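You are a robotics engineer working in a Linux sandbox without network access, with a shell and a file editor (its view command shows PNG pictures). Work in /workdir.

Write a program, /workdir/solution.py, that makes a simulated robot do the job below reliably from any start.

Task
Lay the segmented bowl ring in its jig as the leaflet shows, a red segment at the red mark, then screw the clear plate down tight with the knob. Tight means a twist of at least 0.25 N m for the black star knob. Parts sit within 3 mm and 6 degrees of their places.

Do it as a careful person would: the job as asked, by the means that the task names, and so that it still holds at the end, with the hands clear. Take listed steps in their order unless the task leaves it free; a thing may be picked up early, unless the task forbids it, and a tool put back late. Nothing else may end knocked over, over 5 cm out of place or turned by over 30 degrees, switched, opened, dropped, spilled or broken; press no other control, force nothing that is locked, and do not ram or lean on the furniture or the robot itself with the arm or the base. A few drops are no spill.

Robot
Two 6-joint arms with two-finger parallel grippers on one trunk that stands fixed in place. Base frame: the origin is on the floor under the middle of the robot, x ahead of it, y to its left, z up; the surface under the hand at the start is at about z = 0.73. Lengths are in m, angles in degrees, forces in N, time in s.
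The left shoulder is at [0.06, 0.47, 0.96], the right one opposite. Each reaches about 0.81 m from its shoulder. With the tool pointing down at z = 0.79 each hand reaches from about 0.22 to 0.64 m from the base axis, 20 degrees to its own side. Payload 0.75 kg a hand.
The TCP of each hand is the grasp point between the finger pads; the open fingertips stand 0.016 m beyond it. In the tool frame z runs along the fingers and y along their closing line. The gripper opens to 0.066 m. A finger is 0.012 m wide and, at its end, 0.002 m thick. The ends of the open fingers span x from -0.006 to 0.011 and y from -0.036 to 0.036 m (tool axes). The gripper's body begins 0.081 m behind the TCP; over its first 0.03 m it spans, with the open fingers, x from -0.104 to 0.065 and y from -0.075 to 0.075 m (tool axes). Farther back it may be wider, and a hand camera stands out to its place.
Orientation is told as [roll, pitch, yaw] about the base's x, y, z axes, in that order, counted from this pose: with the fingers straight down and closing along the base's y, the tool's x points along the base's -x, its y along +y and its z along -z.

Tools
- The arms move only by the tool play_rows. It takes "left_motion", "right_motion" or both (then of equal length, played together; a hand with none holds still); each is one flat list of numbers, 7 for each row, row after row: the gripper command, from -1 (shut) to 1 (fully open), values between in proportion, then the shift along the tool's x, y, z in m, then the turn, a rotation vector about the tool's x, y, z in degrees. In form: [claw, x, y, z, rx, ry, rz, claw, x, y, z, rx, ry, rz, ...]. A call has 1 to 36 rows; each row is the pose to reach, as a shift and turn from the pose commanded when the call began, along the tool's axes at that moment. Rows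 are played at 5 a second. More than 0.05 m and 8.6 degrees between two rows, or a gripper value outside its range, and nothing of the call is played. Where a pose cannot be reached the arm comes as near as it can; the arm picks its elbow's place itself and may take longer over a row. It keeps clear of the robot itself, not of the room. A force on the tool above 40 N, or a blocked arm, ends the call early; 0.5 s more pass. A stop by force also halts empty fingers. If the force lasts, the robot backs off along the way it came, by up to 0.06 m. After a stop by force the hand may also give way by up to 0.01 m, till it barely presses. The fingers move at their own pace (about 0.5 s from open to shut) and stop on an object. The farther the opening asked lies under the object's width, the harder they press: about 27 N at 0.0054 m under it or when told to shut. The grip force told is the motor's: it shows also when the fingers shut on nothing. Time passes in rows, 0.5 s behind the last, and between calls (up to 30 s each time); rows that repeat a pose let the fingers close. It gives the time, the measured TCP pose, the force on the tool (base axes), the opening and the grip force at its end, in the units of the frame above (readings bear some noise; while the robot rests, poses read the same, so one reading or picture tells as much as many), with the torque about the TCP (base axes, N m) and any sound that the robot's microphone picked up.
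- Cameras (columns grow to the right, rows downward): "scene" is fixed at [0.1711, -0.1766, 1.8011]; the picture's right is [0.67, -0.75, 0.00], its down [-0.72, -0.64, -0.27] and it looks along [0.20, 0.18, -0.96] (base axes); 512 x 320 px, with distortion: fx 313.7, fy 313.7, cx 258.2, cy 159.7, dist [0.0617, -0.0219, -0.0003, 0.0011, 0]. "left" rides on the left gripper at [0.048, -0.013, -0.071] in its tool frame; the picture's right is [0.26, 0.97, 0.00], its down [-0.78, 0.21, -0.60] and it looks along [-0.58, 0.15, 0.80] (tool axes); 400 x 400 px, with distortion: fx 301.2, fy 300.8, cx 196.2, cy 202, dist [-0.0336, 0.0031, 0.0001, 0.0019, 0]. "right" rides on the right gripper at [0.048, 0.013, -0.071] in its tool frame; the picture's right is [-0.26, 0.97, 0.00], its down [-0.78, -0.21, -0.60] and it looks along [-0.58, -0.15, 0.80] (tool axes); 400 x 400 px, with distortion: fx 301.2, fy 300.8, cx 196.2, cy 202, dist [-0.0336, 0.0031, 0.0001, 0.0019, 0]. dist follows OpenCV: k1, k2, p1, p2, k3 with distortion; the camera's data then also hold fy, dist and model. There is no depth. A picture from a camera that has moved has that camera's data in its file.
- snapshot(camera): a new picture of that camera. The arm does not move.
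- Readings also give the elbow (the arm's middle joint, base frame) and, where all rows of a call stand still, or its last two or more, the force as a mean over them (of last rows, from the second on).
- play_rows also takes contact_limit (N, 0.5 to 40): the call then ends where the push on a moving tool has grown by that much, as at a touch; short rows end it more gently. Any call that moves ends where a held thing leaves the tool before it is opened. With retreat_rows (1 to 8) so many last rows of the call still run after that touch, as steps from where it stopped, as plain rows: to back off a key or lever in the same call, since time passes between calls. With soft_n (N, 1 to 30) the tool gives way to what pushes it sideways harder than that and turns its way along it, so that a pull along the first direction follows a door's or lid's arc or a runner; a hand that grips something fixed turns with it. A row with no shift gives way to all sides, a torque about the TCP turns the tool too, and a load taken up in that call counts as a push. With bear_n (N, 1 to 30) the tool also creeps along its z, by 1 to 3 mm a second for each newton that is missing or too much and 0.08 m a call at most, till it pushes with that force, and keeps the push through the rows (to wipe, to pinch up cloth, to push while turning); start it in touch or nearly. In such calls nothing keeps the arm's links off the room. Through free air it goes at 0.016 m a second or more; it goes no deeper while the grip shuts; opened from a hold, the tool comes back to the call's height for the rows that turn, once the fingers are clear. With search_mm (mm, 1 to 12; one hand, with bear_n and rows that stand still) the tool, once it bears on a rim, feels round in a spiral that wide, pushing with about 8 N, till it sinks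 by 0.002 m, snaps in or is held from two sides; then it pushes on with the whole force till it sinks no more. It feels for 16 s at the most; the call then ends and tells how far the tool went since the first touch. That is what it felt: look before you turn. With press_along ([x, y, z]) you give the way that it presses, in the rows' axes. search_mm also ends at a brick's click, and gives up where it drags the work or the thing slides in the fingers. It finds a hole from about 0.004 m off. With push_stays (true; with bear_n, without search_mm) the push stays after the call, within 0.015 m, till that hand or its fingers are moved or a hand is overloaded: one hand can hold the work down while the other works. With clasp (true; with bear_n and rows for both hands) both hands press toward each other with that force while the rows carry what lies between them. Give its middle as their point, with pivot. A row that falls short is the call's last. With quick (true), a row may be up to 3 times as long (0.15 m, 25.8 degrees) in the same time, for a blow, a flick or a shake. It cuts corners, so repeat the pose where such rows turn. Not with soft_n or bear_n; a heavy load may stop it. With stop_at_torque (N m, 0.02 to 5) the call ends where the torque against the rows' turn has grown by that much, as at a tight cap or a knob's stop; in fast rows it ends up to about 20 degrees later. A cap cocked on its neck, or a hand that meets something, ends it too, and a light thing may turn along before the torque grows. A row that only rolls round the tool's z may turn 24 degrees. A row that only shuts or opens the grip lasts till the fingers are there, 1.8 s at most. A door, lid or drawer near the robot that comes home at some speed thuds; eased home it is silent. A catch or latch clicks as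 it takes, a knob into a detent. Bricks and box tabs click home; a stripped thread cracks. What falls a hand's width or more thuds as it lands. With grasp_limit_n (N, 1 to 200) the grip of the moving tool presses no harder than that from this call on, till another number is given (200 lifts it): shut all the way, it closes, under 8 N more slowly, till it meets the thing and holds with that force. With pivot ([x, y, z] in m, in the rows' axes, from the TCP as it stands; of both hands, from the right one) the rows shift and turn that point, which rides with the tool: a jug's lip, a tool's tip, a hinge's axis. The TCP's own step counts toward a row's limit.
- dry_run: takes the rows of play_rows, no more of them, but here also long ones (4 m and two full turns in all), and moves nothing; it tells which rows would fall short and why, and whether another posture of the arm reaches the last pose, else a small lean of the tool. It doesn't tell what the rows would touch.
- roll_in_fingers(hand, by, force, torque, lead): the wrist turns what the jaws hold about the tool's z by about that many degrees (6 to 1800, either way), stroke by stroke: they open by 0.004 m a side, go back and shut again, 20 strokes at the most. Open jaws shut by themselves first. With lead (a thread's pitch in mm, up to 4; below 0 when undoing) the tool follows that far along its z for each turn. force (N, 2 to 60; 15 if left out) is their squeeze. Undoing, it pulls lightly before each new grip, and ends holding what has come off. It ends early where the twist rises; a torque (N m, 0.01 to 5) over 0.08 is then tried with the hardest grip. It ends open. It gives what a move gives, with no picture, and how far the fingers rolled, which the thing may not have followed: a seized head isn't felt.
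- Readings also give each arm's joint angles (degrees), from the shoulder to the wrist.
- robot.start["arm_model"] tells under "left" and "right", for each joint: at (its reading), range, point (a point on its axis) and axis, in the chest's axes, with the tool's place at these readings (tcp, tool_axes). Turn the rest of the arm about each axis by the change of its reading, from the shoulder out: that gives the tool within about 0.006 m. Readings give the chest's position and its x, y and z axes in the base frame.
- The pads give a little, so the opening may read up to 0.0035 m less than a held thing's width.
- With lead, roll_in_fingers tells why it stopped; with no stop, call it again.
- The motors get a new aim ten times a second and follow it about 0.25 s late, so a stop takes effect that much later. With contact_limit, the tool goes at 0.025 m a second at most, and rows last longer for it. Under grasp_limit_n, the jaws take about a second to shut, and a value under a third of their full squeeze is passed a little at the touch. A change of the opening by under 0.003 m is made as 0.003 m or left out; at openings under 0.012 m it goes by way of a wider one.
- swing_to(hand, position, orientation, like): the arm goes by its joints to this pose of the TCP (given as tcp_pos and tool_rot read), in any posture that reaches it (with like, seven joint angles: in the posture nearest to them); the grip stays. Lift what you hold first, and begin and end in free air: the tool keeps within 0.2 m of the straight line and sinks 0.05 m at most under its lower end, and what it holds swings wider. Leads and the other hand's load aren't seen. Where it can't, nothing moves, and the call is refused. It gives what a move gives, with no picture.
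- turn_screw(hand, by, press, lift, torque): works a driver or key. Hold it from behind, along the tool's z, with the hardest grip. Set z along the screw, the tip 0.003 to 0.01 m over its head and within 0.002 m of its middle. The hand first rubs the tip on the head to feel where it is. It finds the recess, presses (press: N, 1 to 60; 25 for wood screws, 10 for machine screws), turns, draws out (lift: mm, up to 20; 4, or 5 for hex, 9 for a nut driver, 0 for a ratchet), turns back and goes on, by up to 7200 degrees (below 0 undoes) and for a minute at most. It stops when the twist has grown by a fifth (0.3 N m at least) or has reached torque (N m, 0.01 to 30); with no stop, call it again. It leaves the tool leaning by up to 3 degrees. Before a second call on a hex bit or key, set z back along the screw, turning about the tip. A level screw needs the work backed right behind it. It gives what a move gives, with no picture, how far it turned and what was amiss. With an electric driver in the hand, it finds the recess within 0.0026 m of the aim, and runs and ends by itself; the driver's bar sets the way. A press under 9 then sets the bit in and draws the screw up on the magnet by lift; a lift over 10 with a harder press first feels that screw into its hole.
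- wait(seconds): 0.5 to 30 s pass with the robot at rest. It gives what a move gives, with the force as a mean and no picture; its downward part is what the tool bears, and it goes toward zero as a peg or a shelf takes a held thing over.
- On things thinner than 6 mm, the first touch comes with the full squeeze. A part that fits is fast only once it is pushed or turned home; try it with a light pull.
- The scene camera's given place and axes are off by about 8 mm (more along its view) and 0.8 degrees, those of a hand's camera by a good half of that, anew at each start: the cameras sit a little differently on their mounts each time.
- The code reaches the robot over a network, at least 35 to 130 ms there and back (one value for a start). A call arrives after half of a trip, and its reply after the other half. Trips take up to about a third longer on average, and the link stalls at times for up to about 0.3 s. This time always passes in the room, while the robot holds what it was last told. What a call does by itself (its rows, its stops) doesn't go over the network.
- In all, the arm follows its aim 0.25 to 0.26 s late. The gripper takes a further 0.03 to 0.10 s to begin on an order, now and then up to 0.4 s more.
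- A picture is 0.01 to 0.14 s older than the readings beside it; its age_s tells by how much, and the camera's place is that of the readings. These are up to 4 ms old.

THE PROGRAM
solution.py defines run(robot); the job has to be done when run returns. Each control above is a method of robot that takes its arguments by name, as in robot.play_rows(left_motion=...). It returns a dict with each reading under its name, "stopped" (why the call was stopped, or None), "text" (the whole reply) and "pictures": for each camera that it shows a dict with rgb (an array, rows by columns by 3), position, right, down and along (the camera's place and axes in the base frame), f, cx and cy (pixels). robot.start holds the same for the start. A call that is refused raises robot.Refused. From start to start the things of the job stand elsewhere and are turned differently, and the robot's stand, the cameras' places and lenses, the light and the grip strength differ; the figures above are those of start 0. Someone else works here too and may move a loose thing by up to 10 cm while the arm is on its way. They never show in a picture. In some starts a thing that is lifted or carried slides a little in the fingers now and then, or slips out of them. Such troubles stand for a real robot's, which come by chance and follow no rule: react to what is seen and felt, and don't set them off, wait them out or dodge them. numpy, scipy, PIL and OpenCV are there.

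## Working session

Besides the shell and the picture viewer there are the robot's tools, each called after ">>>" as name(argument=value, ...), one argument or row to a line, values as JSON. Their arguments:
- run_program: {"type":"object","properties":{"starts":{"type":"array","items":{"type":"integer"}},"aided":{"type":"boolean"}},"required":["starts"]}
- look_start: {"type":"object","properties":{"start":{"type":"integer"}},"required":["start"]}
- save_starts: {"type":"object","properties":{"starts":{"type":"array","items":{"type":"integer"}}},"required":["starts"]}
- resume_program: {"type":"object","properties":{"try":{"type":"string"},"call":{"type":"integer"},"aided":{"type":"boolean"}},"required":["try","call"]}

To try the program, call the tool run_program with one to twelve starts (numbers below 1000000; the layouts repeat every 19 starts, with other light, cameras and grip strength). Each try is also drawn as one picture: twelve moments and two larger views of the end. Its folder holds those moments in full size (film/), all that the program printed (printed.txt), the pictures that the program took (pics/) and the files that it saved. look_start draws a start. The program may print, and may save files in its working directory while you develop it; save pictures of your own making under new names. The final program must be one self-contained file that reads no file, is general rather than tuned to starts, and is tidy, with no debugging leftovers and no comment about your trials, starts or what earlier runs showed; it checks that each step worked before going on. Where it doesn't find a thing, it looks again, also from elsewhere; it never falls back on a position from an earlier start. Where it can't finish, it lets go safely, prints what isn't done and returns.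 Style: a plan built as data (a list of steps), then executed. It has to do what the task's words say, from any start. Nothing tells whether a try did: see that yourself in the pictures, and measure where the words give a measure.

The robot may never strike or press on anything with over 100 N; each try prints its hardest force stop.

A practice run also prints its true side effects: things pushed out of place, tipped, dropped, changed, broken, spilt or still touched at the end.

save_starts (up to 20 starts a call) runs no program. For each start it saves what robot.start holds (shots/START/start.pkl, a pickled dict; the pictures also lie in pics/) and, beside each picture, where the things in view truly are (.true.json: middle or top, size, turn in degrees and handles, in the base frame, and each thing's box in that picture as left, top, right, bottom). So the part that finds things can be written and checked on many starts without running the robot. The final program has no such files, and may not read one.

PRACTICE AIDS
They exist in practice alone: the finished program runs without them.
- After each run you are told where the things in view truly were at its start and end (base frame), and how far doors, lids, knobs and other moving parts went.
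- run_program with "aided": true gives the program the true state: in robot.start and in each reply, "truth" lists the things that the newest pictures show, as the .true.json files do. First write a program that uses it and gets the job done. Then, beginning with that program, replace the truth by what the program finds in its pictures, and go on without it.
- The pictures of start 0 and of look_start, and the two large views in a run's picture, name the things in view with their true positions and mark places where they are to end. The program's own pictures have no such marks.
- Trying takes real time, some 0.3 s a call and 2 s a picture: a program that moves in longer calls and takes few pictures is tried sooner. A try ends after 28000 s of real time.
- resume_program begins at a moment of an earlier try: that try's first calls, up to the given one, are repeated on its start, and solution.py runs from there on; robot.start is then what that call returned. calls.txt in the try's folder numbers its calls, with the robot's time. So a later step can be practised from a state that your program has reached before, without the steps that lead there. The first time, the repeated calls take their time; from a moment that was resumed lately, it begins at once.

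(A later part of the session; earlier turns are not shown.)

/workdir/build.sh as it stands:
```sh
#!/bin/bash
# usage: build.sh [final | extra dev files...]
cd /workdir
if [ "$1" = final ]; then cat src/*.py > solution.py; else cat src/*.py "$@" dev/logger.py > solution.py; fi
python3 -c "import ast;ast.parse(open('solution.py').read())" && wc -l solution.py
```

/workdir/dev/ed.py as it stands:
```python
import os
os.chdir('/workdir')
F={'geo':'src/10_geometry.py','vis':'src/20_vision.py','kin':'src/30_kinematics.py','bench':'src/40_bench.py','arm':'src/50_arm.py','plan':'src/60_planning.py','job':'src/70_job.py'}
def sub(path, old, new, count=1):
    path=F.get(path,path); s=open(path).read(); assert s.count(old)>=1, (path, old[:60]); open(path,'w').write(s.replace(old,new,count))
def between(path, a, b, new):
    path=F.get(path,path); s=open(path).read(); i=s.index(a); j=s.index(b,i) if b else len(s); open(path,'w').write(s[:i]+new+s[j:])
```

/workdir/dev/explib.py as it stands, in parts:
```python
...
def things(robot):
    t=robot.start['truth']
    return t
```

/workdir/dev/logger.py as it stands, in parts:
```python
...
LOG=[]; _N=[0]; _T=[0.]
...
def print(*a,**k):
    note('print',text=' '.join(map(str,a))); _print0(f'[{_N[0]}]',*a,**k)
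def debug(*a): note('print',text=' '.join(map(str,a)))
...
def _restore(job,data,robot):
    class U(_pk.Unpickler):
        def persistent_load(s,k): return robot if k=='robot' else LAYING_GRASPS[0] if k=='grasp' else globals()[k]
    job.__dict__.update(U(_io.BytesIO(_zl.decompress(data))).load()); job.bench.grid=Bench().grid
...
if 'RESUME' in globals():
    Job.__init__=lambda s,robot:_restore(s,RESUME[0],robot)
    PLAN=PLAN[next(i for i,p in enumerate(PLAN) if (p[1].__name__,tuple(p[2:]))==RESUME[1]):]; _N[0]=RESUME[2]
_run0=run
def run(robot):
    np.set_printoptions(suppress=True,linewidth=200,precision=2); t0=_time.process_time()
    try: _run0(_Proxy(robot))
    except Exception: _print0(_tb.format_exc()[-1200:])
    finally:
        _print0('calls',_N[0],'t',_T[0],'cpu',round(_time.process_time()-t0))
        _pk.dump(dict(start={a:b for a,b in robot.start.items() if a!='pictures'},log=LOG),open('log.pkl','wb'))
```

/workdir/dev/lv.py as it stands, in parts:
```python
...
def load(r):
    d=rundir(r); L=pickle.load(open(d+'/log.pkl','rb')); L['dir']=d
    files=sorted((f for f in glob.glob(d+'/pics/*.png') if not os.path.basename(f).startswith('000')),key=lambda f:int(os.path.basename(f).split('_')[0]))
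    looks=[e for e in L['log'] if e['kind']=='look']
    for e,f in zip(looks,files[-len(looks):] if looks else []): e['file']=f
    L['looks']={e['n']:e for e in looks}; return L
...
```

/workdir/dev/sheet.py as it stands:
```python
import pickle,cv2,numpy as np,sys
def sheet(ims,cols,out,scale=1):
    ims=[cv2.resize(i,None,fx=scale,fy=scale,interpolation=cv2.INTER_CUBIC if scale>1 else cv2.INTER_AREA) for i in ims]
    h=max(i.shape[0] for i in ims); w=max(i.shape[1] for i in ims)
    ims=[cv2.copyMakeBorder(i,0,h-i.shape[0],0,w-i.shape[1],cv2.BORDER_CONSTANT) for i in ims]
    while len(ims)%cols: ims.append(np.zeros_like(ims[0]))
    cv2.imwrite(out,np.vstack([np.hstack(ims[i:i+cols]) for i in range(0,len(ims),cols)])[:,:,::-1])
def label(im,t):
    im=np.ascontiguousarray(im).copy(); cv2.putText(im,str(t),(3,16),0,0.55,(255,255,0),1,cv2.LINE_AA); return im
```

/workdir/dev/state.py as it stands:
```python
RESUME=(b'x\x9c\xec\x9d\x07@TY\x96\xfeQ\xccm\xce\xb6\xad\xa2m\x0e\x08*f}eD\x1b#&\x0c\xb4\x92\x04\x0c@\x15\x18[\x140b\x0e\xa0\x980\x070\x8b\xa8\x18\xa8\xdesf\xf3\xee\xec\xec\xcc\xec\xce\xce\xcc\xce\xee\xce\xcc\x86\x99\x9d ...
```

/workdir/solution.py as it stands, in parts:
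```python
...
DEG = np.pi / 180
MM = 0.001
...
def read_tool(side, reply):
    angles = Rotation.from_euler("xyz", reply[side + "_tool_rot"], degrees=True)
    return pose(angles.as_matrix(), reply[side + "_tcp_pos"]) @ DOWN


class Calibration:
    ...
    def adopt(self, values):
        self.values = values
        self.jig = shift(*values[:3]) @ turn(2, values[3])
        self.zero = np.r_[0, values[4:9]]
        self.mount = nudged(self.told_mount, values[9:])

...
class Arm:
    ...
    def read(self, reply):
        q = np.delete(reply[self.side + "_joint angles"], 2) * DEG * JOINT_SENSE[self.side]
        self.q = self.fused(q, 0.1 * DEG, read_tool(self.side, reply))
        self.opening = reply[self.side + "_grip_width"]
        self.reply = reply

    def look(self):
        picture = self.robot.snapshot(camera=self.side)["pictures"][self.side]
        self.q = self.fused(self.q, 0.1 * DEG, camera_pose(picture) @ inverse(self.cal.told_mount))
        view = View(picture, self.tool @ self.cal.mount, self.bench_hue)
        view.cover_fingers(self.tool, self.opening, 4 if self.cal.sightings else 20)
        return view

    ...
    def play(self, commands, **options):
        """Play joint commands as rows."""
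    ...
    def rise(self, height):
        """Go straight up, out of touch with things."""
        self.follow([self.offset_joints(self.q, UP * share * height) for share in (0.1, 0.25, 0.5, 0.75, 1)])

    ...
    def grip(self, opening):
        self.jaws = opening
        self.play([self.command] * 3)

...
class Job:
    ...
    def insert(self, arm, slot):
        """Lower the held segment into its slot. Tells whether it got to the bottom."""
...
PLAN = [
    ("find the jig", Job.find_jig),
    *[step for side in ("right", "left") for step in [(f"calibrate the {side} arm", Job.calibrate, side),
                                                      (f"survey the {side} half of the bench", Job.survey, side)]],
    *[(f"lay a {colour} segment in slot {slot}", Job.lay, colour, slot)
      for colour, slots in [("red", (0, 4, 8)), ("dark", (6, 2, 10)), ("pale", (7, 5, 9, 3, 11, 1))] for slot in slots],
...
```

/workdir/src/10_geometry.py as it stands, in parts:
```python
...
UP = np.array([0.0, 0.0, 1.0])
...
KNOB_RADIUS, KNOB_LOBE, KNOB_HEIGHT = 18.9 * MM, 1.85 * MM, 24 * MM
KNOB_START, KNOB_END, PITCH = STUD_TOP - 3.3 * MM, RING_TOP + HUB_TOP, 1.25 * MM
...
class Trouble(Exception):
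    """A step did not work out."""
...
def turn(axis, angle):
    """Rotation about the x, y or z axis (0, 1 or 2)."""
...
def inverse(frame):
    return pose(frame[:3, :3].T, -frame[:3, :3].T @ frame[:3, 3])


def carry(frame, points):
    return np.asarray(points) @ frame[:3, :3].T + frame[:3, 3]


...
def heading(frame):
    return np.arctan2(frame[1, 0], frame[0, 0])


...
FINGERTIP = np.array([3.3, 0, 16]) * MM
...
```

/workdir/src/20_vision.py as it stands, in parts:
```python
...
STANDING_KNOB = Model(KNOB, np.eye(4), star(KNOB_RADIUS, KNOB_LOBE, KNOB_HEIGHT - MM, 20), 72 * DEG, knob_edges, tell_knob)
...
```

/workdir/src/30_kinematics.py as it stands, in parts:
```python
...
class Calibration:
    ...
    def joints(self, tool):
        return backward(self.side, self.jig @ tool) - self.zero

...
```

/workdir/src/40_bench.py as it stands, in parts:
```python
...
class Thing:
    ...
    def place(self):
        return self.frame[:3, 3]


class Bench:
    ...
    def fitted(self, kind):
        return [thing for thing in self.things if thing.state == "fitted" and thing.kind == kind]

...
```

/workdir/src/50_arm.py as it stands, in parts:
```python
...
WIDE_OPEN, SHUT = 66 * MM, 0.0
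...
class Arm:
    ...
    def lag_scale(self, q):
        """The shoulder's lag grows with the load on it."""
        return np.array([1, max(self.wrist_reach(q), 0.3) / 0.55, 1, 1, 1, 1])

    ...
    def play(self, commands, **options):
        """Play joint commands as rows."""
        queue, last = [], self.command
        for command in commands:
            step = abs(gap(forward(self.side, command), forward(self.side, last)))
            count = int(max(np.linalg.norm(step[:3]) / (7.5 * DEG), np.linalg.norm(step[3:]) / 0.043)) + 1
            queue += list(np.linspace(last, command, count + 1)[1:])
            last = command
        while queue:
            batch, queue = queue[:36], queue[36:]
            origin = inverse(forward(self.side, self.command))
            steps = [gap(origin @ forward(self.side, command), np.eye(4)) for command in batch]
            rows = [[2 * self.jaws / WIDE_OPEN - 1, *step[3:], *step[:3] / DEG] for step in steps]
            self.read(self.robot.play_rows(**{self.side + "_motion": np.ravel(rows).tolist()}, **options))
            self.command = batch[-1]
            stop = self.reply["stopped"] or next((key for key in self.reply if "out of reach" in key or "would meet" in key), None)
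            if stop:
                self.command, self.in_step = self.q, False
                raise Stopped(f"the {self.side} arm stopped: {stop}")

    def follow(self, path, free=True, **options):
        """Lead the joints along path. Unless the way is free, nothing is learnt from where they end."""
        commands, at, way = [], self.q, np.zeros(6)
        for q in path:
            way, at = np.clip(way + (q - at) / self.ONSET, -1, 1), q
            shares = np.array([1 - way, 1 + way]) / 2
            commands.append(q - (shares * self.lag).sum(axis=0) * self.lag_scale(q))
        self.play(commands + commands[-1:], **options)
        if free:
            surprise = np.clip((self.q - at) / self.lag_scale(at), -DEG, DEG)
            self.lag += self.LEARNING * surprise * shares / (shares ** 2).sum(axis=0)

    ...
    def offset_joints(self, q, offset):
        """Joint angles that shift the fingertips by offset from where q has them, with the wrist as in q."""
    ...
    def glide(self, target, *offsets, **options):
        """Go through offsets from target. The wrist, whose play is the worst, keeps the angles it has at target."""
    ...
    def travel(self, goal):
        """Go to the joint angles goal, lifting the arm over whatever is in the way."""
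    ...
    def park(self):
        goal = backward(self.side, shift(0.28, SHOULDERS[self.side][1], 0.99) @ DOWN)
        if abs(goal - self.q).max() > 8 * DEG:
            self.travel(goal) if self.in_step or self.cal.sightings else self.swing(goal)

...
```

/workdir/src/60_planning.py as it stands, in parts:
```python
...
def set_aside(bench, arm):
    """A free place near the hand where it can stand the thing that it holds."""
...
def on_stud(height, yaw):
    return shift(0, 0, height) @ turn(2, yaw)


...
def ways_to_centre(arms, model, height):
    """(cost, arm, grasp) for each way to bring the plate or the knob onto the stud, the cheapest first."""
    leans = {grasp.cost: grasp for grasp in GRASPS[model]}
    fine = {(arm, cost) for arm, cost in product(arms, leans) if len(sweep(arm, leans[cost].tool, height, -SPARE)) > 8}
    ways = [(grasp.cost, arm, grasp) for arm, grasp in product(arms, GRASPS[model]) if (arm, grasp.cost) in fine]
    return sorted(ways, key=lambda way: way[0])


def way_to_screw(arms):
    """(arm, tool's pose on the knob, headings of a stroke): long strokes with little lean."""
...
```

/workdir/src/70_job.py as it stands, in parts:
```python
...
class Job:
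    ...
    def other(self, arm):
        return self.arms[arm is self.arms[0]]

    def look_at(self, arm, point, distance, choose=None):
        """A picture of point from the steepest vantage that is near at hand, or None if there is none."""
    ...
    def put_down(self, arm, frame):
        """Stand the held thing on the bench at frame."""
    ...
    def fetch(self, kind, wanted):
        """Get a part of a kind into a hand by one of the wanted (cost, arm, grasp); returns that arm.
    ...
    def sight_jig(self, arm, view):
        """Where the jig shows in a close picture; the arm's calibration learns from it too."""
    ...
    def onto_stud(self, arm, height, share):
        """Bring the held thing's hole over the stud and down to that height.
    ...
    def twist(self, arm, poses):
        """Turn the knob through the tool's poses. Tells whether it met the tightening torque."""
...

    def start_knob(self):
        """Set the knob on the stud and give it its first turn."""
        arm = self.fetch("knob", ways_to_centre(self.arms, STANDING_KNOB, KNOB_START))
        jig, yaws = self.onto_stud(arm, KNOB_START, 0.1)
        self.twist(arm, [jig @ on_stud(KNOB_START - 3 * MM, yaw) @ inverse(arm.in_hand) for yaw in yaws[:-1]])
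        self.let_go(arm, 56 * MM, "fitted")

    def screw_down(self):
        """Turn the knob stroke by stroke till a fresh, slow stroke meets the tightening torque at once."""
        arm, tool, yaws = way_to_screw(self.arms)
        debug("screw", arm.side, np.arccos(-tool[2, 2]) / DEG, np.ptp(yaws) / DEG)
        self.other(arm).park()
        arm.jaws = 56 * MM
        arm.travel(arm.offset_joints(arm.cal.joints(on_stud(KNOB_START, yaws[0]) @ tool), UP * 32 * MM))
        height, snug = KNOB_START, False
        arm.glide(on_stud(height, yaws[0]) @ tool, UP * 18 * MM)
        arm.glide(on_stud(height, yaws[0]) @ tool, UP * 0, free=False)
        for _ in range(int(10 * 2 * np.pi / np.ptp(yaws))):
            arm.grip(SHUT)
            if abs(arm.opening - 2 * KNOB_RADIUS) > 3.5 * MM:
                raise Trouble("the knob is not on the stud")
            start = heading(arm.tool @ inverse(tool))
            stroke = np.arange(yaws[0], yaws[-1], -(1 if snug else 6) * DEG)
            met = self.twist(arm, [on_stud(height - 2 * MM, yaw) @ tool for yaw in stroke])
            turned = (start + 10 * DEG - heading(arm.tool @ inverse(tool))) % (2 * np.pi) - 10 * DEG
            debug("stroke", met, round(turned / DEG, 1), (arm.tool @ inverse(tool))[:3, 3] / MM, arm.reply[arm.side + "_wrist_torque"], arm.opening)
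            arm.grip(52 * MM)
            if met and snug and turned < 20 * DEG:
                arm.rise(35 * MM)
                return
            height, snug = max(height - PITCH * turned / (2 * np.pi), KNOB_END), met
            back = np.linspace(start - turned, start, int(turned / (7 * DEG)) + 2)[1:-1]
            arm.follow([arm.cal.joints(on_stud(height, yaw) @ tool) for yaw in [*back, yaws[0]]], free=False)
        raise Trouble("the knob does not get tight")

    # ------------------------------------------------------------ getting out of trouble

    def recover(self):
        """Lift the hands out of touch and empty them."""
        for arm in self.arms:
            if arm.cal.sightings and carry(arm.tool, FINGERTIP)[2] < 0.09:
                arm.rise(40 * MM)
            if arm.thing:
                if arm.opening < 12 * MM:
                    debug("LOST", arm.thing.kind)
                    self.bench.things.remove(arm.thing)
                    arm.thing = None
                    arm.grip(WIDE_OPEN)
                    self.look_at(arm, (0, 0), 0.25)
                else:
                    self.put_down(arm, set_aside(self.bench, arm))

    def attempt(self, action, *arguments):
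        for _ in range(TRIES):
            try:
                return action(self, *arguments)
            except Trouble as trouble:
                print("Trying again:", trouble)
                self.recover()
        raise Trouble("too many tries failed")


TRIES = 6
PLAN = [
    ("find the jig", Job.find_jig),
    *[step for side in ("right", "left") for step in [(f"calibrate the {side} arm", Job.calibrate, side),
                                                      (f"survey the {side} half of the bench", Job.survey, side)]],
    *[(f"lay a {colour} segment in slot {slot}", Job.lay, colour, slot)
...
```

```bash
cd /workdir && ls runs | tail -20; cat dev/lv.py | head -80; cat dev/sm.py; cat dev/e10.py
```

```text
009_start1
009_start15
010_start12
011_start12
012_start0
013_start0
013_start10
013_start3
013_start6
014_start10
015_start10
016_start1
016_start10
016_start2
017_start10
017_start2
017_start7
018_start10
019_start7
020_start7
# log viewer: lv.py RUN [from to] [-p n,n,.. | -p who-substring] [-s scale]
import pickle,sys,glob,os
os.chdir('/workdir/dev')
exec(''.join(open(f).read() for f in sorted(glob.glob('../src/*.py'))))
from sheet import sheet,label
np.set_printoptions(suppress=True,linewidth=220,precision=1)
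U=np.array([DEG]*3+[MM]*3)
def rundir(r): return sorted(glob.glob(f'../runs/{r}*'))[-1] if not r.startswith('s') else sorted(glob.glob(f'../runs/*_start{r[1:]}'))[-1]
def load(r):
    d=rundir(r); L=pickle.load(open(d+'/log.pkl','rb')); L['dir']=d
    files=sorted((f for f in glob.glob(d+'/pics/*.png') if not os.path.basename(f).startswith('000')),key=lambda f:int(os.path.basename(f).split('_')[0]))
    looks=[e for e in L['log'] if e['kind']=='look']
    for e,f in zip(looks,files[-len(looks):] if looks else []): e['file']=f
    L['looks']={e['n']:e for e in looks}; return L
def getview(e,frame=None):
    v=View(dict(e['pic'],rgb=cv2.imread(e['file'])[:,:,::-1]),e['frame'],e['hue']); v.cover_fingers(e['tool'],e['opening'],4); return v
def image(v,sc=1.5): return cv2.resize(np.clip(255*(v.rgb/255)**0.7,0,255).astype(np.uint8),None,fx=sc,fy=sc,interpolation=cv2.INTER_CUBIC)
def dots(im,px,sc,col=(255,0,255),r=11):
    for u in px: cv2.circle(im,tuple(np.round(((u+.5)*sc-.5)*16).astype(int)),r,col,-1,cv2.LINE_AA,4)
    return im
def show(L,ns,sc=1.0,cols=4,out='a.png',marks=True):
    ims=[]
    for n in ns:
        e=L['looks'][n]; im=image(getview(e),sc)
        for f in L['log']:
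            if marks and f['kind']=='fit' and f['n']==n: dots(im,f['pts'],sc,(255,0,255) if f['share']>0.66 else (0,255,255))
        ims.append(label(im,f"{n} {e['arm'][0]} {e['who'][:34]}"))
    sheet(ims,min(cols,len(ims)),out)
def line(e):
    k=e['kind']
    if k=='follow': return f"{e['arm'][0]} {e['who'][:38]:38} at {carry(e['tool'],FINGERTIP)/MM} miss {e['miss']/U} {e['stop'] or ''}"
    if k=='fit' and not e['who'].startswith('find_'): return f"  fit {e['body']} {e['who'][:25]} {e['hits']} {e['share']:.2f} d {gap(e['frame'],e['guess'])/U}"
    if k=='look': return f"{e['arm'][0]} LOOK {e['who']} open {e['opening']*1e3:.1f}"
    if k=='print': return 'PRINT '+e['text']
    if k=='call' and e['name'] not in('snapshot','play_rows'): return 'CALL '+e['name']+' '+str(e['r'].get('stopped'))
if __name__=='__main__':
    a=sys.argv[1:]; L=load(a[0]); opt={a[i]:a[i+1] for i in range(len(a)-1) if a[i] in('-p','-s','-c','-g','-m')}
    nums=[int(x) for x in a[1:3] if x.isdigit()] if len(a)>2 and a[1].isdigit() else []
    lo,hi=nums if len(nums)==2 else (0,10**9)
    if '-p' in opt:
        p=opt['-p']; ns=[int(x) for x in p.split(',')] if p[0].isdigit() else [n for n,e in L['looks'].items() if (p=='all' or p in e['who']) and lo<=n<=hi]
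        show(L,ns,float(opt.get('-s',1)),int(opt.get('-c',4)),marks='-m' not in opt); print(ns)
    else:
        for e in L['log']:
            t=line(e)
            if t and lo<=e['n']<=hi and opt.get('-g','') in t: print(e['n'],t)
JX=[465,415,465,515,465,415,515,515,465,465,415,515,415,515,515,515,465,465,515]; JY=[-50,-50,-100,0,-50,-50,-100,0,50,-150,-100,-50,-100,0,0,-150,-150,0,-100]
def truejig(L):
    st=int(L['dir'].split('start')[-1])%19; return shift(JX[st]*MM,JY[st]*MM,0.73)
def job_at(L,sub):
    import io,zlib
    e=[e for e in L['log'] if e['kind']=='step' and sub in f"{e['name']}{e['args']}"][0]
    class U(pickle.Unpickler):
        def persistent_load(s,k): return None if k=='robot' else LAYING_GRASPS[0] if k=='grasp' else globals()[k]
    job=Job.__new__(Job); job.__dict__.update(U(io.BytesIO(zlib.decompress(e['state']))).load()); job.bench.grid=Bench().grid; return job
# compact summary of the debug prints
from lv import *
import re
for r in sys.argv[1:]:
    L=load(r); print(r,' | '.join(f"{e['n']} "+re.sub(r'\s+',' ',re.sub(r'(\.\d)\d',r'\1',e['text'])).replace('right','r').replace(' left [','[').replace('tilt ','t') for e in L['log'] if e['kind']=='print' and 'seated' not in e['text']))

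def _tk(robot,arm,name='knob'):
    v=arm.look(); t=[t for t in LOG[-1]['truth'] if name in t['name']]
    return {k:t[0][k] for k in ('centre','yaw','tilt')} if t else None
def knob(self):
    self.bench.things=[t for t in self.bench.things]
    for t in self.bench.things:
        if t.kind=='plate': t.frame=shift(0,0,RING_TOP)
    ways=[w for w in ways_to_centre(self.arms, STANDING_KNOB, STUD_TOP)]
    def span(arm,tool):
        ok=np.array([arm.reaches(shift(0,0,STUD_TOP-5*MM)@turn(2,y*DEG)@tool) for y in range(0,360,4)])
        return ok.sum()*4
    sp={}
    for c,a,g in ways:
        if (a,c) not in sp: sp[a,c]=span(a,g.tool)
    ways=[w for w in ways if sp[w[1],w[0]]>=90]
    arm=self.fetch('knob',ways)
    tool=inverse(arm.in_hand); print('lean',np.arccos(-tool[2,2])/DEG,span(arm,tool),arm.opening)
    mid=heading(on_stud(arm,tool,STUD_TOP))
    S=72*DEG if span(arm,tool)<300 else 144*DEG
    F=lambda h,a:shift(0,0,h)@turn(2,a)
    a0=mid+S/2
    arm.travel(arm.offset_joints(arm.cal.joints(F(STUD_TOP,a0)@tool),UP*24*MM))
    for lift in (16*MM,10*MM):
        arm.glide(F(STUD_TOP,a0)@tool,UP*lift); view=arm.look(); self.check_hold(arm,view); jig=self.sight_jig(arm,view); tool=inverse(arm.in_hand)
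    K=lambda:(arm.tool@arm.in_hand)[:3,3]/MM
    for d in (3,-2,-6):
        arm.glide(jig@F(STUD_TOP,a0)@tool,UP*d*MM,free=d>0); print(d,K(),arm.reply[arm.side+'_contact_force'],_tk(0,arm))
    h=K()[2]*MM
    for k in range(60):
        try:
            arm.follow([arm.cal.joints(jig@F(h-2*MM,a0-S*s)@tool) for s in np.linspace(0,1,int(S/DEG/6)+1)[1:]],free=False,stop_at_torque=0.4)
        except Stopped as e:
            print('STOP',k,str(e)[22:60],K(),wrap(heading(arm.tool@arm.in_hand)-a0)/DEG,arm.reply[arm.side+'_wrist_torque'],_tk(0,arm))
            for T in (0.3,0.4,0.6,0.9):
                arm.grip(52*MM); arm.rise(25*MM); arm.travel(arm.offset_joints(arm.cal.joints(jig@F(h,a0)@tool),UP*20*MM)); arm.glide(jig@F(h,a0)@tool,UP*0); arm.grip(SHUT); t0=arm.reply[arm.side+'_wrist_torque']
                try: arm.follow([arm.cal.joints(jig@F(h,a0-S*s)@tool) for s in np.linspace(0,1,35)[1:]],free=False,stop_at_torque=T)
                except Stopped as e: pass
                print(T,str(arm.reply['stopped'])[:30],'%.1f'%(wrap(heading(arm.tool@arm.in_hand)-a0)/DEG),t0,arm.reply[arm.side+'_wrist_torque'],arm.opening,[v for k,v in arm.reply.items() if 'sound' in k or 'hear' in k],_tk(0,arm))
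            break
        t=_tk(0,arm) if k<3 or k%8==0 else ''
        (print if t else debug)(k,K(),'%.1f'%(wrap(heading(arm.tool@arm.in_hand)-a0+S)/DEG),arm.reply[arm.side+'_wrist_torque'],arm.reply[arm.side+'_contact_force'],t)
        h-=1.25*MM*S/2/np.pi
        arm.grip(52*MM)
        if k==0: print('released',_tk(0,arm))
        arm.follow([arm.cal.joints(jig@F(h,a0-S*s)@tool) for s in np.linspace(1,0,int(S/DEG/7)+1)[1:]],free=False)
        arm.grip(SHUT)
    arm.thing=None; arm.grip(56*MM); arm.rise(40*MM)
Job.knob=knob
PLAN.append(('knob',Job.knob))
```

```bash
cd /workdir && python3 dev/lv.py 020 505 560 | cut -c1-260
```

```text
506 l twist<screw_down<attempt<run           at [-0.7  3.1 73.5] miss [-0.2 -0.1 -0.  -0.5 -0.2  0.8] 
506 PRINT stroke False 78.4 [-0.45 -0.25 60.84] [0.04, -0.16, 0.08] 0.0374
508 l screw_down<attempt<run<run             at [-5.5  0.6 73.9] miss [ 0.1  0.3  0.  -2.2  0.2 -0.6] 
510 l twist<screw_down<attempt<run           at [-0.3  4.5 73.5] miss [-0.2 -0.1  0.6 -0.1  1.3  1. ] 
510 PRINT stroke False 77.9 [-0.01  1.22 60.78] [-0.07, 0.11, 0.07] 0.0384
512 l screw_down<attempt<run<run             at [-4.3  1.1 73.2] miss [-0.  -0.   0.1 -1.   0.7 -1. ] 
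514 l twist<screw_down<attempt<run           at [ 0.4  3.9 73. ] miss [-0.1 -0.1  0.7  0.6  0.6  0.8] 
514 PRINT stroke False 77.6 [ 0.7   0.54 60.27] [-0.14, -0.02, 0.11] 0.0384
516 l screw_down<attempt<run<run             at [-4.7  1.  72.8] miss [ 0.   0.1 -0.1 -1.4  0.6 -1.1] 
518 l twist<screw_down<attempt<run           at [ 0.6  3.8 72.5] miss [-0.4 -0.1  0.4  0.9  0.5  0.6] 
518 PRINT stroke False 78.2 [ 0.93  0.4  59.81] [-0.18, -0.27, 0.16] 0.0372
520 l screw_down<attempt<run<run             at [-4.   1.7 72.9] miss [ 0.   0.2 -0.2 -0.7  1.2 -0.8] 
522 l twist<screw_down<attempt<run           at [-0.4  5.8 73. ] miss [ 0.2  1.3  3.2 -0.1  2.6  1.3] exc
522 PRINT stroke True 75.1 [-0.25  2.62 60.31] [-0.25, -0.44, 0.15] 0.0374
524 l screw_down<attempt<run<run             at [ 0.8 -1.9 89.8] miss [-1.2 -1.2  0.   4.1 -2.3 16.1] 
525 PRINT Trying again: the knob is not on the stud
525 PRINT screw left 19.999999999999993 80.0
526 CALL swing_to None
527 l travel<screw_down<attempt<run          at [ -4.7   1.3 107.4] miss [ 0.3  0.6  0.3 -1.4  0.9 -5.3] 
528 l glide<screw_down<attempt<run           at [-2.8  0.2 96.4] miss [ 0.1  0.3  0.2  0.4 -0.3 -2.3] 
529 l glide<screw_down<attempt<run           at [-1.9 -0.2 81.6] miss [ 0.  -0.  -0.1  1.3 -0.7  0.8] 
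531 l twist<screw_down<attempt<run           at [-1.1 11.7 79.3] miss [ 1.4  1.1  0.2 -0.9  8.4  0.5] 
531 PRINT stroke False 77.8 [-1.1   8.72 66.47] [0.15, -0.1, 0.15] 0.0326
533 l screw_down<attempt<run<run             at [-2.7  1.1 78.3] miss [ 0.1 -0.   0.1  0.5  0.7 -2.2] 
535 l twist<screw_down<attempt<run           at [ 1.5 23.2 72.4] miss [ 2.7  1.5  0.1  1.7 19.9 -6. ] exc
535 PRINT Trying again: the left arm stopped: stopped in row 15 (left hand): the force on the tool passed its limit at 40 N (the readings are from after the stop); the commanded pose is now the measured one
536 l rise<recover<attempt<run               at [  4.   18.8 130.5] miss [-1.3 -1.4 -0.1  2.4 -4.4 18.1] 
536 PRINT screw left 19.999999999999993 80.0
537 CALL swing_to None
538 l travel<screw_down<attempt<run          at [ -1.   -0.  115.3] miss [-0.4 -0.2  0.1  2.3 -0.5  2.5] 
539 l glide<screw_down<attempt<run           at [ -2.2  -0.4 103.1] miss [-0.4 -0.4  0.2  1.1 -0.9  4.4] 
540 l glide<screw_down<attempt<run           at [-2.8 -0.  80.4] miss [ 0.   0.  -0.   0.5 -0.5 -0.3] 
542 l twist<screw_down<attempt<run           at [-1.5 12.7 78.5] miss [ 1.4  1.1  0.3 -1.2  9.4 -0.3] 
542 PRINT stroke False 77.8 [-1.47  9.69 65.66] [0.11, 0.0, 0.11] 0.0309
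544 l screw_down<attempt<run<run             at [-2.7  1.8 79.9] miss [ 0.2  0.2  0.1  0.5  1.4 -0.6] 
546 l twist<screw_down<attempt<run           at [-1.3 12.4 77.9] miss [ 1.3  1.1  0.1 -1.   9.1 -0.6] 
546 PRINT stroke False 78.4 [-1.28  9.43 65.09] [0.13, -0.03, 0.09] 0.0313
548 l screw_down<attempt<run<run             at [-3.5  1.6 79.7] miss [ 0.3 -0.2  0.  -0.3  1.2 -0.5] 
550 l twist<screw_down<attempt<run           at [-1.5 12.5 77. ] miss [ 1.4  1.1  0.4 -1.2  9.2 -1.1] 
550 PRINT stroke False 77.7 [-1.47  9.5  64.25] [0.15, 0.0, 0.07] 0.0312
552 l screw_down<attempt<run<run             at [-3.5  0.7 79.1] miss [ 0.2  0.2 -0.1 -0.2  0.2 -0.8] 
554 l twist<screw_down<attempt<run           at [-1.9 10.5 76.9] miss [ 1.1  2.2  2.5 -1.7  7.2 -1. ] 
554 PRINT stroke False 75.6 [-2.07  7.47 64.15] [0.13, 0.1, 0.82] 0.0331
556 l screw_down<attempt<run<run             at [-3.9  0.9 79.1] miss [ 0.2  0.3  0.1 -0.6  0.4 -0.5] 
558 l twist<screw_down<attempt<run           at [-1.9 10.9 77.3] miss [ 1.2  1.8  2.3 -1.7  7.6 -0.4] 
558 PRINT stroke False 76.0 [-1.98  7.86 64.48] [0.16, -0.19, 0.82] 0.0331
560 l screw_down<attempt<run<run             at [-3.3  1.2 78.7] miss [ 0.2 -0.1 -0.  -0.   0.7 -0.7] 
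```

```bash
cd /workdir && ls runs/018_start10 runs/020_start7 && tail -20 runs/018_start10/printed.txt | cut -c1-300; tail -12 runs/018_start10/calls.txt; python3 - <<'E'
import pickle
L=pickle.load(open('runs/020_start7/log.pkl','rb'))
for e in L['log']:
    if e['kind']=='call' and e['n'] in (521,522,523,524): print(e['n'],{k:v for k,v in e['r'].items() if not k.startswith(('right','chest','pict'))})
E
```

```text
runs/018_start10:
calls.txt
film
film.png
log.pkl
pics
printed.txt
solution.py

runs/020_start7:
calls.txt
film
film.png
log.pkl
pics
printed.txt
solution.py
left_contact_force: [-0.2, 0.8, 0.3]
left_wrist_torque: [-0.01, 0.03, 0.0]
left_grip_width: 0.0559
left_gripper_force: 0.0
left_joint angles: [-0.1, -26.5, 0.0, 128.3, 0.2, 77.3, 0.0]
left_elbow: [-0.0211, 0.4701, 1.255]
right_tcp_pos: [0.4188, -0.1053, 0.8227]
right_tool_rot: [0.4, 3.2, -26.5]
right_contact_force: [2.0, 2.4, 0.2]
right_wrist_torque: [-0.29, -0.02, -0.38]
right_grip_width: 0.0375
right_gripper_force: 27.0
right_joint angles: [44.2, 41.0, 0.0, 73.8, 3.6, 66.0, 69.2]
right_elbow: [0.233, -0.3021, 1.148]
right joints allow a turn about the tool's z of: [100.0, -240.0]
chest position: [0.0, 0.0001, 0.96]
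chest axes: [[1.0, 0.0, 0.0], [0.0, 1.0, 0.0], [0.0, 0.0, 1.0]]
stopped in row 25 (right hand): the torque grew by the amount asked; the commanded pose is now the measured one
[513] 14 [ 2.95 -1.02 63.57] -141.72662724507813 [-0.29, -0.02, -0.38] {'centre': [0.415, -0.099, 0.803], 'yaw': -163.0, 'tilt': 0}
calls 517 t 1274.3 cpu 3
506 1246.0 s play_rows
507 1251.6 s play_rows
508 1253.0 s play_rows
509 1257.9 s play_rows
510 1259.3 s play_rows
511 1265.2 s play_rows
512 1265.3 s snapshot
513 1265.3 s snapshot
514 1266.7 s play_rows
515 1268.5 s play_rows
516 1269.3 s swing_to
517 1274.3 s play_rows
521 {'stopped': None, 't': 1239.0, 'left_tcp_pos': [0.5029, -0.0072, 0.8225], 'left_tool_rot': [0.5, -22.8, -11.0], 'left_contact_force': [-7.7, 9.2, -0.1], 'left_mean force': [-6.54, 8.53, -0.09], 'left_wrist_torque': [-0.33, -0.03, -0.1], 'left_grip_width': 0.0374, 'left_gripper_force': 32.9, 'left_joint angles': [51.7, 62.9, 0.0, 34.3, -16.4, 66.5, 45.1], 'left_elbow': [0.242, 0.2391, 1.0441], "left joints allow a turn about the tool's z of": [220.0, -130.0]}
522 {'stopped': 'stopped in row 15 (left hand): the torque grew by the amount asked; the commanded pose is now the measured one', 't': 1244.2, 'left_tcp_pos': [0.5114, 0.0036, 0.8192], 'left_tool_rot': [2.5, -20.0, -85.6], 'left_contact_force': [-9.4, 7.0, -5.6], 'left_wrist_torque': [-0.25, -0.44, 0.15], 'left_grip_width': 0.0374, 'left_gripper_force': 33.3, 'left_joint angles': [42.4, 63.1, 0.0, 33.8, 12.6, 67.1, -46.1], 'left_elbow': [0.2771, 0.271, 1.0431], "left joints allow a turn about the tool's z of": [130.0, -220.0], 'stopped in row 15 (left hand)': 'the torque grew by the amount asked; the commanded pose is now the measured one'}
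523 {'stopped': None, 't': 1245.6, 'left_tcp_pos': [0.5112, 0.0039, 0.8156], 'left_tool_rot': [2.5, -19.9, -85.4], 'left_contact_force': [5.8, -6.0, -0.7], 'left_mean force': [3.3, -2.91, -0.89], 'left_wrist_torque': [0.07, 0.12, 0.02], 'left_grip_width': 0.0524, 'left_gripper_force': 0.0, 'left_joint angles': [42.4, 63.2, 0.0, 34.2, 12.6, 66.6, -46.0], 'left_elbow': [0.278, 0.2711, 1.0419], "left joints allow a turn about the tool's z of": [130.0, -220.0]}
524 {'stopped': None, 't': 1248.8, 'left_tcp_pos': [0.5085, -0.0085, 0.8392], 'left_tool_rot': [-0.4, -24.3, -10.9], 'left_contact_force': [-6.5, 9.9, -0.2], 'left_wrist_torque': [-0.15, -0.06, -0.07], 'left_grip_width': 0.0524, 'left_gripper_force': 0.0, 'left_joint angles': [51.4, 61.5, 0.0, 34.1, -16.6, 66.1, 44.7], 'left_elbow': [0.2421, 0.2419, 1.051], "left joints allow a turn about the tool's z of": [220.0, -130.0]}
```

```bash
cd /workdir && cat > dev/resume.py <<'E'
# resume.py RUN step-substring|callnumber [as-step-name|-] [extra dev files] : builds solution.py for resume_program
import sys,pickle,glob,subprocess
d=sorted(glob.glob(f'/workdir/runs/{sys.argv[1]}*'))[-1]; L=pickle.load(open(d+'/log.pkl','rb'))
over={}
if sys.argv[2].isdigit():
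    n=int(sys.argv[2]); e=[e for e in L['log'] if e['kind']=='step' and e['n']<=n][-1]
    for f in L['log']:
        if e['n']<f['n']<=n:
            if f['kind']=='follow': over.setdefault(f['arm'],{}).update(command=f['command'].tolist(),lag=f['lag'].tolist())
            if f['kind']=='look': over.setdefault(f['arm'],{}).update(cal=f['cal'].tolist())
            if f['kind']=='call' and f['name']=='play_rows':
                for s in ('left','right'):
                    if s+'_motion' in f['args']: over.setdefault(s,{}).update(jaws=(f['args'][s+'_motion'][-7]+1)*0.033)
else:
    e=[e for e in L['log'] if e['kind']=='step' and sys.argv[2] in f"{e['name']}{e['args']}"][0]; n=e['n']
name=(sys.argv[3],()) if len(sys.argv)>3 and sys.argv[3]!='-' else (e['name'],e['args'])
open('/workdir/dev/state.py','w').write(f"\nRESUME=({e['state']!r},{name!r},{n},{over!r})\n")
subprocess.run(['/workdir/build.sh',*sys.argv[4:],'dev/state.py']); print(d.split('/')[-1],'call',n)
E
python3 - <<'E'
import sys; sys.path.insert(0,'dev')
from ed import *
sub('dev/logger.py',"    Job.__init__=lambda s,robot:_restore(s,RESUME[0],robot)\n","""    def _init(s,robot):
        _restore(s,RESUME[0],robot)
        for a in s.arms:
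            o=RESUME[3].get(a.side)
            if o:
                a.read(robot.start); a.in_step=True
                for k in ('command','lag'):
                    if k in o: setattr(a,k,np.array(o[k]))
                if 'jaws' in o: a.jaws=o['jaws']
                if 'cal' in o: a.cal.adopt(np.array(o['cal']))
    Job.__init__=_init
""")
E
python3 dev/lv.py 018 500 517 | cut -c1-200
cat > dev/e11.py <<'E'

def _tk(arm,name='knob'):
    v=arm.look(); t=[t for t in LOG[-1]['truth'] if name in t['name']]
    return t[0]['yaw'] if t else None
def curve_test(self):
    arm=self.arms[0]; side=arm.side
    def tz(): return float(read_tool(side,arm.reply)[:3,2]@arm.reply[side+'_wrist_torque'])
    def roll(by,n=1):
        q=arm.command.copy(); path=[]
        for k in range(n): q=q+np.array([0,0,0,0,0,by*DEG]); path.append(q)
        arm.play(path+path[-1:]*2)
    print('start',arm.q/DEG,tz(),_tk(arm))
    roll(5,24); print(arm.q[5]/DEG,tz(),_tk(arm))
    for k in range(26):
        if arm.q[5]>160*DEG: break
        roll(3 if k<14 else 8)
        print('%.1f %.1f'%(arm.command[5]/DEG,arm.q[5]/DEG),'%.2f'%tz(),_tk(arm),arm.opening,arm.reply[side+'_contact_force'],[v for k,v in arm.reply.items() if 'sound' in k or 'hear' in k])
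    arm.grip(56*MM); print(_tk(arm)); arm.rise(40*MM)
Job.curve_test=curve_test
PLAN.append(('x',Job.curve_test))
E
python3 dev/resume.py 018 510 curve_test dev/e11.py
```

```text
500 r knob<attempt<run<run                   at [ 2.   0.2 75.4] miss [ 0.1 -0.2  0.2  0.7  1.   1.9] 
502 r knob<attempt<run<run                   at [-0.1 -0.9 75. ] miss [ 0.1 -0.2  0.2  1.6 -0.8  3.4] 
503 r LOOK knob<attempt<run<run open 37.5
503 PRINT 12 [ 1.6  -0.54 64.32] 0.2 [-0.28, -0.03, 0.07] [2.2, 2.0, 0.5] {'centre': [0.416, -0.1, 0.804], 'yaw': 119.0, 'tilt': 0}
505 r knob<attempt<run<run                   at [ 2.1  0.3 74.7] miss [-0.1 -0.1 -0.   0.9  1.   1.7] 
507 r knob<attempt<run<run                   at [-0.1 -0.6 74.1] miss [ 0.  -0.  -0.2  1.5 -0.6  3.1] 
507 PRINT 13 [ 1.44 -0.47 63.78] -0.2 [0.06, -0.03, 0.09] [0.6, -0.2, -0.7] 
509 r knob<attempt<run<run                   at [ 1.6  0.9 74.5] miss [ 0.2 -0.2  0.3  0.4  1.6  2. ] 
511 r knob<attempt<run<run                   at [ 1.4 -1.3 74.4] miss [ 0.3 -0.5  2.3  3.  -1.3  3.9] exc
511 PRINT STOP the right arm stopped: stopped in row 25 (right hand): the torque grew by the amount asked; the commanded pose is now the measured one t: 1265.2
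left_tcp_pos: [0.2764, 0.4697, 0.9942]
left_tool_rot: [-0.2, -1.0, 0.2]
left_contact_force: [-0.2, 0.8, 0.3]
left_wrist_torque: [-0.01, 0.03, 0.0]
left_grip_width: 0.0559
left_gripper_force: 0.0
left_joint angles: [-0.1, -26.5, 0.0, 128.3, 0.2, 77.3, 0.0]
left_elbow: [-0.0211, 0.4701, 1.255]
right_tcp_pos: [0.4188, -0.1053, 0.8227]
right_tool_rot: [0.4, 3.2, -26.5]
right_contact_force: [2.0, 2.4, 0.2]
right_wrist_torque: [-0.29, -0.02, -0.38]
right_grip_width: 0.0375
right_gripper_force: 27.0
right_joint angles: [44.2, 41.0, 0.0, 73.8, 3.6, 66.0, 69.2]
right_elbow: [0.233, -0.3021, 1.148]
right joints allow a turn about the tool's z of: [100.0, -240.0]
chest position: [0.0, 0.0001, 0.96]
chest axes: [[1.0, 0.0, 0.0], [0.0, 1.0, 0.0], [0.0, 0.0, 1.0]]
stopped in row 25 (right hand): the torque grew by the amount asked; the commanded pose is now the measured one
512 r LOOK knob<attempt<run<run open 37.5
513 r LOOK knob<attempt<run<run open 37.5
513 PRINT 14 [ 2.95 -1.02 63.57] -141.72662724507813 [-0.29, -0.02, -0.38] {'centre': [0.415, -0.099, 0.803], 'yaw': -163.0, 'tilt': 0}
515 r rise<knob<attempt<run                  at [  2.6   0.2 123.9] miss [ 0.9 -0.7  1.5  1.4  1.6  9.6] 
516 CALL swing_to None
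517 r travel<park<run<run                    at [-137.3 -378.   242.7] miss [-0.   0.   0.2  0.2 -1.2  0.6] 
1626 solution.py
018_start10 call 510
```

>>> resume_program(
  try="018_start10",
  call=510,
  aided=true,
)

```text
start 10: the program ran to its end; ended at 1302 s after 51 calls; force stops 4, the hardest at 48 N; side effects: ring knob is still touched; picture: runs/021_start10/film.png
truly, at the start (base frame, m): red segment middle [0.343, 0.082, 0.741], turned 5.0 degrees; pale segment middle [0.358, -0.303, 0.741], turned -135.0 degrees; dark segment middle [0.221, 0.086, 0.741], turned 135.0 degrees; pale segment middle [0.358, -0.23, 0.741], turned 16.0 degrees; red segment middle [0.411, -0.43, 0.741], turned -179.0 degrees; pale segment middle [0.333, 0.242, 0.741], turned -84.0 degrees; dark segment middle [0.252, -0.202, 0.741], turned -148.0 degrees; pale segment middle [0.241, 0.161, 0.741], turned -64.0 degrees; red segment middle [0.252, -0.455, 0.741], turned 65.0 degrees; pale segment middle [0.333, 0.181, 0.741], turned -74.0 degrees; dark segment middle [0.343, -0.367, 0.741], turned 47.0 degrees; pale segment middle [0.281, 0.019, 0.741], turned 179.0 degrees; clear press plate middle [0.468, 0.083, 0.742], turned -85.0 degrees; black star knob middle [0.489, -0.349, 0.742], turned -139.0 degrees; hardwood dowel middle [0.655, -0.177, 1.274], turned -90.0 degrees; timber offcut middle [0.65, -0.115, 1.277], turned -85.0 degrees
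truly, at the end (base frame, m): red segment middle [0.447, -0.047, 0.756], turned 150.0 degrees; pale segment middle [0.469, -0.069, 0.756], turned 120.0 degrees; dark segment middle [0.386, -0.046, 0.756], turned -150.0 degrees; pale segment middle [0.416, -0.162, 0.756], turned 0.0 degrees; red segment middle [0.353, -0.1, 0.756], turned -90.0 degrees; pale segment middle [0.362, -0.069, 0.756], turned -119.0 degrees; dark segment middle [0.383, -0.154, 0.756], turned -30.0 degrees; pale segment middle [0.362, -0.131, 0.756], turned -60.0 degrees; pale segment middle [0.416, -0.038, 0.756], turned 180.0 degrees; dark segment middle [0.477, -0.1, 0.756], turned 90.0 degrees; pale segment middle [0.469, -0.131, 0.756], turned 60.0 degrees; clear press plate middle [0.416, -0.1, 0.779], turned -49.0 degrees; black star knob middle [0.415, -0.099, 0.803], turned 179.0 degrees; ring leaflet middle [0.684, -0.1, 0.863], turned -90.0 degrees; dark wooden button middle [0.315, 0.48, 0.749], turned -90.0 degrees; brass cap nut middle [0.315, 0.525, 0.758], turned -90.0 degrees
0.9, -0.2] []
[523] 63.0 61.7 -0.32 -158.0 0.0375 [0.5, -3.6, -4.9] []
[525] 66.0 64.5 -0.39 -161.0 0.0375 [1.1, -3.5, 0.0] []
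[527] 69.0 67.3 -0.45 -163.0 0.0375 [0.8, -4.4, 0.9] []
[529] 72.0 70.3 -0.50 -166.0 0.0375 [4.4, 0.7, -0.3] []
[531] 75.0 72.8 -0.54 -167.0 0.0375 [-0.5, -4.2, -2.7] []
[533] 78.0 75.6 -0.57 -168.0 0.0375 [0.2, -6.1, -2.3] []
[535] 81.0 78.4 -0.64 -170.0 0.0375 [1.0, -3.9, -1.5] []
[537] 84.0 81.2 -0.70 -172.0 0.0375 [0.3, -5.2, -2.2] []
[539] 87.0 83.7 -0.73 -174.0 0.0375 [0.9, -6.9, 0.3] []
[541] 90.0 87.0 -0.77 -176.0 0.0378 [-1.9, -6.9, -4.4] []
[543] 98.0 94.5 -0.85 179.0 0.0378 [-0.6, -7.5, -0.8] []
[545] 106.0 102.7 -0.80 178.0 0.0386 [-2.5, -7.9, -3.2] []
[547] 114.0 112.1 -0.39 178.0 0.0381 [3.5, -0.7, -4.1] []
[549] 122.0 120.2 -0.49 178.0 0.0375 [4.9, 4.6, -6.2] []
[551] 130.0 127.4 -0.60 177.0 0.0373 [5.9, 5.8, -3.7] []
[553] 138.0 134.2 -0.86 176.0 0.0378 [7.4, 6.0, -9.7] []
[555] 146.0 143.4 -0.67 175.0 0.0381 [7.6, 8.2, -15.5] []
[557] 154.0 150.5 -0.90 175.0 0.0367 [9.5, 11.9, -13.6] []
[558] Trying again: the right arm stopped: stopped in row 4 (right hand): the force on the tool passed its limit at 48 N (the readings are from after the stop); the commanded pose is now the measured one
[559] Gave up (the right arm stopped: stopped in row 6 (right hand): the force on the tool passed its limit at 40 N (the readings are from after the stop); the commanded pose is now the measured one). Not done: x
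Traceback (most recent call last):
  File "solution.py", line 1622, in run
    try: _run0(_Proxy(robot))
         ~~~~~^^^^^^^^^^^^^^^
  File "solution.py", line 1513, in run
    arm.park()
    ~~~~~~~~^^
  File "solution.py", line 938, in park
    self.travel(goal) if self.in_step or self.cal.sightings else self.swing(goal)
    ~~~~~~~~~~~^^^^^^
  File "solution.py", line 929, in travel
    self.follow([*path, goal])
    ~~~~~~~~~~~^^^^^^^^^^^^^^^
  File "solution.py", line 1568, in _follow
    try: r=_follow0(s,path,*a,**k)
           ~~~~~~~~^^^^^^^^^^^^^^^
  File "solution.py", line 877, in follow
    self.play(commands + commands[-1:], **options)
    ~~~~~~~~~^^^^^^^^^^^^^^^^^^^^^^^^^^^^^^^^^^^^^
  File "solution.py", line 868, in play
    raise Stopped(f"the {self.side} arm stopped: {stop}")
<run_path>.Stopped: the right arm stopped: stopped in row 7 (right hand): the force on the tool passed its limit at 40 N (the readings are from after the stop); the commanded pose is now the measured one

calls 561 t 1302.5 cpu 0
```

```bash
cd /workdir && head -12 runs/021_start10/printed.txt | cut -c1-200
```

```text
[511] start [ 44.96  41.53  72.72   3.47  67.31 -71.68] 0.004485819873148535 -24.0
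[513] 47.6468236215612 -0.114650934861601 -144.0
[515] 51.0 50.4 -0.15 -147.0 0.0375 [0.8, -3.7, -3.1] []
[517] 54.0 53.2 -0.15 -149.0 0.0375 [2.0, -2.2, -3.6] []
[519] 57.0 56.5 -0.24 -153.0 0.0375 [-1.6, -5.8, -4.4] []
[521] 60.0 59.0 -0.33 -155.0 0.0375 [4.5, -0.9, -0.2] []
[523] 63.0 61.7 -0.32 -158.0 0.0375 [0.5, -3.6, -4.9] []
[525] 66.0 64.5 -0.39 -161.0 0.0375 [1.1, -3.5, 0.0] []
[527] 69.0 67.3 -0.45 -163.0 0.0375 [0.8, -4.4, 0.9] []
[529] 72.0 70.3 -0.50 -166.0 0.0375 [4.4, 0.7, -0.3] []
[531] 75.0 72.8 -0.54 -167.0 0.0375 [-0.5, -4.2, -2.7] []
[533] 78.0 75.6 -0.57 -168.0 0.0375 [0.2, -6.1, -2.3] []
```

```bash
cd /workdir
python3 - <<'E'
import sys; sys.path.insert(0,'dev')
from ed import *
sub('arm',"self.command, self.in_step = self.q, False\n                raise","self.command, self.in_step = self.q - self.lag.mean(axis=0) * self.lag_scale(self.q), False\n                raise")
sub('arm',"        if free:\n","        if free and self.in_step:\n")
between('job',"    def start_knob(self):","    # ------------------------------------------------------------ getting out",'''    def start_knob(self):
        """Set the knob on the stud and give it its first turn."""
        arm = self.fetch("knob", ways_to_centre(self.arms, STANDING_KNOB, KNOB_START))
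        jig, yaws = self.onto_stud(arm, KNOB_START, 0.1)
        knob, arm.thing = arm.thing, None
        knob.frame, knob.state = on_stud(KNOB_START, 0), "fitted"
        self.twist(arm, [jig @ on_stud(KNOB_START - 3 * MM, yaw) @ inverse(arm.in_hand) for yaw in yaws[:-1]])
        arm.grip(56 * MM)
        arm.rise(38 * MM)

    def screw_down(self):
        """Turn the knob stroke by stroke till a fresh, slow stroke meets the tightening torque at once."""
        arm, tool, yaws = way_to_screw(self.arms)
        debug("screw", arm.side, np.arccos(-tool[2, 2]) / DEG, np.ptp(yaws) / DEG)
        self.other(arm).park()
        knob, snug = self.bench.fitted("knob")[0], False
        for count in range(int(10 * 2 * np.pi / np.ptp(yaws))):
            height = knob.place[2]
            if snug or count == 0:
                arm.jaws = 56 * MM
                arm.travel(arm.offset_joints(arm.cal.joints(on_stud(height, yaws[0]) @ tool), UP * 32 * MM))
                self.sight_jig(arm, arm.look())
                arm.glide(on_stud(height, yaws[0]) @ tool, UP * 18 * MM)
                arm.glide(on_stud(height, yaws[0]) @ tool, UP * 0, free=False)
            arm.grip(SHUT)
            if abs(arm.opening - 2 * KNOB_RADIUS) > 3.5 * MM:
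                raise Trouble("the knob is not between the fingers")
            start = heading(arm.tool @ inverse(tool))
            stroke = np.arange(yaws[0], yaws[-1], -(2 if snug else 6) * DEG)
            met = self.twist(arm, [on_stud(height - 2 * MM, yaw) @ tool for yaw in stroke])
            turned = (start + 10 * DEG - heading(arm.tool @ inverse(tool))) % (2 * np.pi) - 10 * DEG
            knob.frame = on_stud(max(height - PITCH * turned / (2 * np.pi), KNOB_END), 0)
            (print if met else debug)("stroke", count, met, round(turned / DEG, 1), (arm.tool @ inverse(tool))[:3, 3] / MM, round(knob.place[2] / MM, 1), arm.reply[arm.side + "_wrist_torque"], arm.opening)
            arm.grip(52 * MM)
            if met:
                arm.rise(35 * MM)
                if snug and turned < 20 * DEG:
                    return
            else:
                back = np.linspace(start - turned, start, int(turned / (7 * DEG)) + 2)[1:-1]
                arm.follow([arm.cal.joints(on_stud(knob.place[2], yaw) @ tool) for yaw in [*back, yaws[0]]], free=False)
            snug = met
        raise Trouble("the knob does not get tight")

''')
between('job',"    def recover(self):","TRIES = 6",'''    def recover(self):
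        """Lift the hands out of touch and empty them."""
        for arm in self.arms:
            if arm.jaws == SHUT:
                arm.grip(SHUT if arm.thing else min(arm.opening + 14 * MM, WIDE_OPEN))
            if arm.cal.sightings and carry(arm.tool, FINGERTIP)[2] < 0.09:
                arm.rise(40 * MM)
            if arm.thing:
                if arm.opening < 12 * MM:
                    print("LOST", arm.thing.kind)
                    self.bench.things.remove(arm.thing)
                    arm.thing = None
                    arm.grip(WIDE_OPEN)
                    self.look_at(arm, (0, 0), 0.25)
                else:
                    self.put_down(arm, set_aside(self.bench, arm))

    def attempt(self, action, *arguments):
        """Carry out one step; after trouble, get clear and try it anew."""
        for count in range(TRIES):
            try:
                if count:
                    self.recover()
                return action(self, *arguments)
            except Trouble as trouble:
                print("Trying again:", trouble)
        raise Trouble("too many tries failed")


''')
E
python3 dev/resume.py 020 screw_down
```

```text
1619 solution.py
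020_start7 call 411
```

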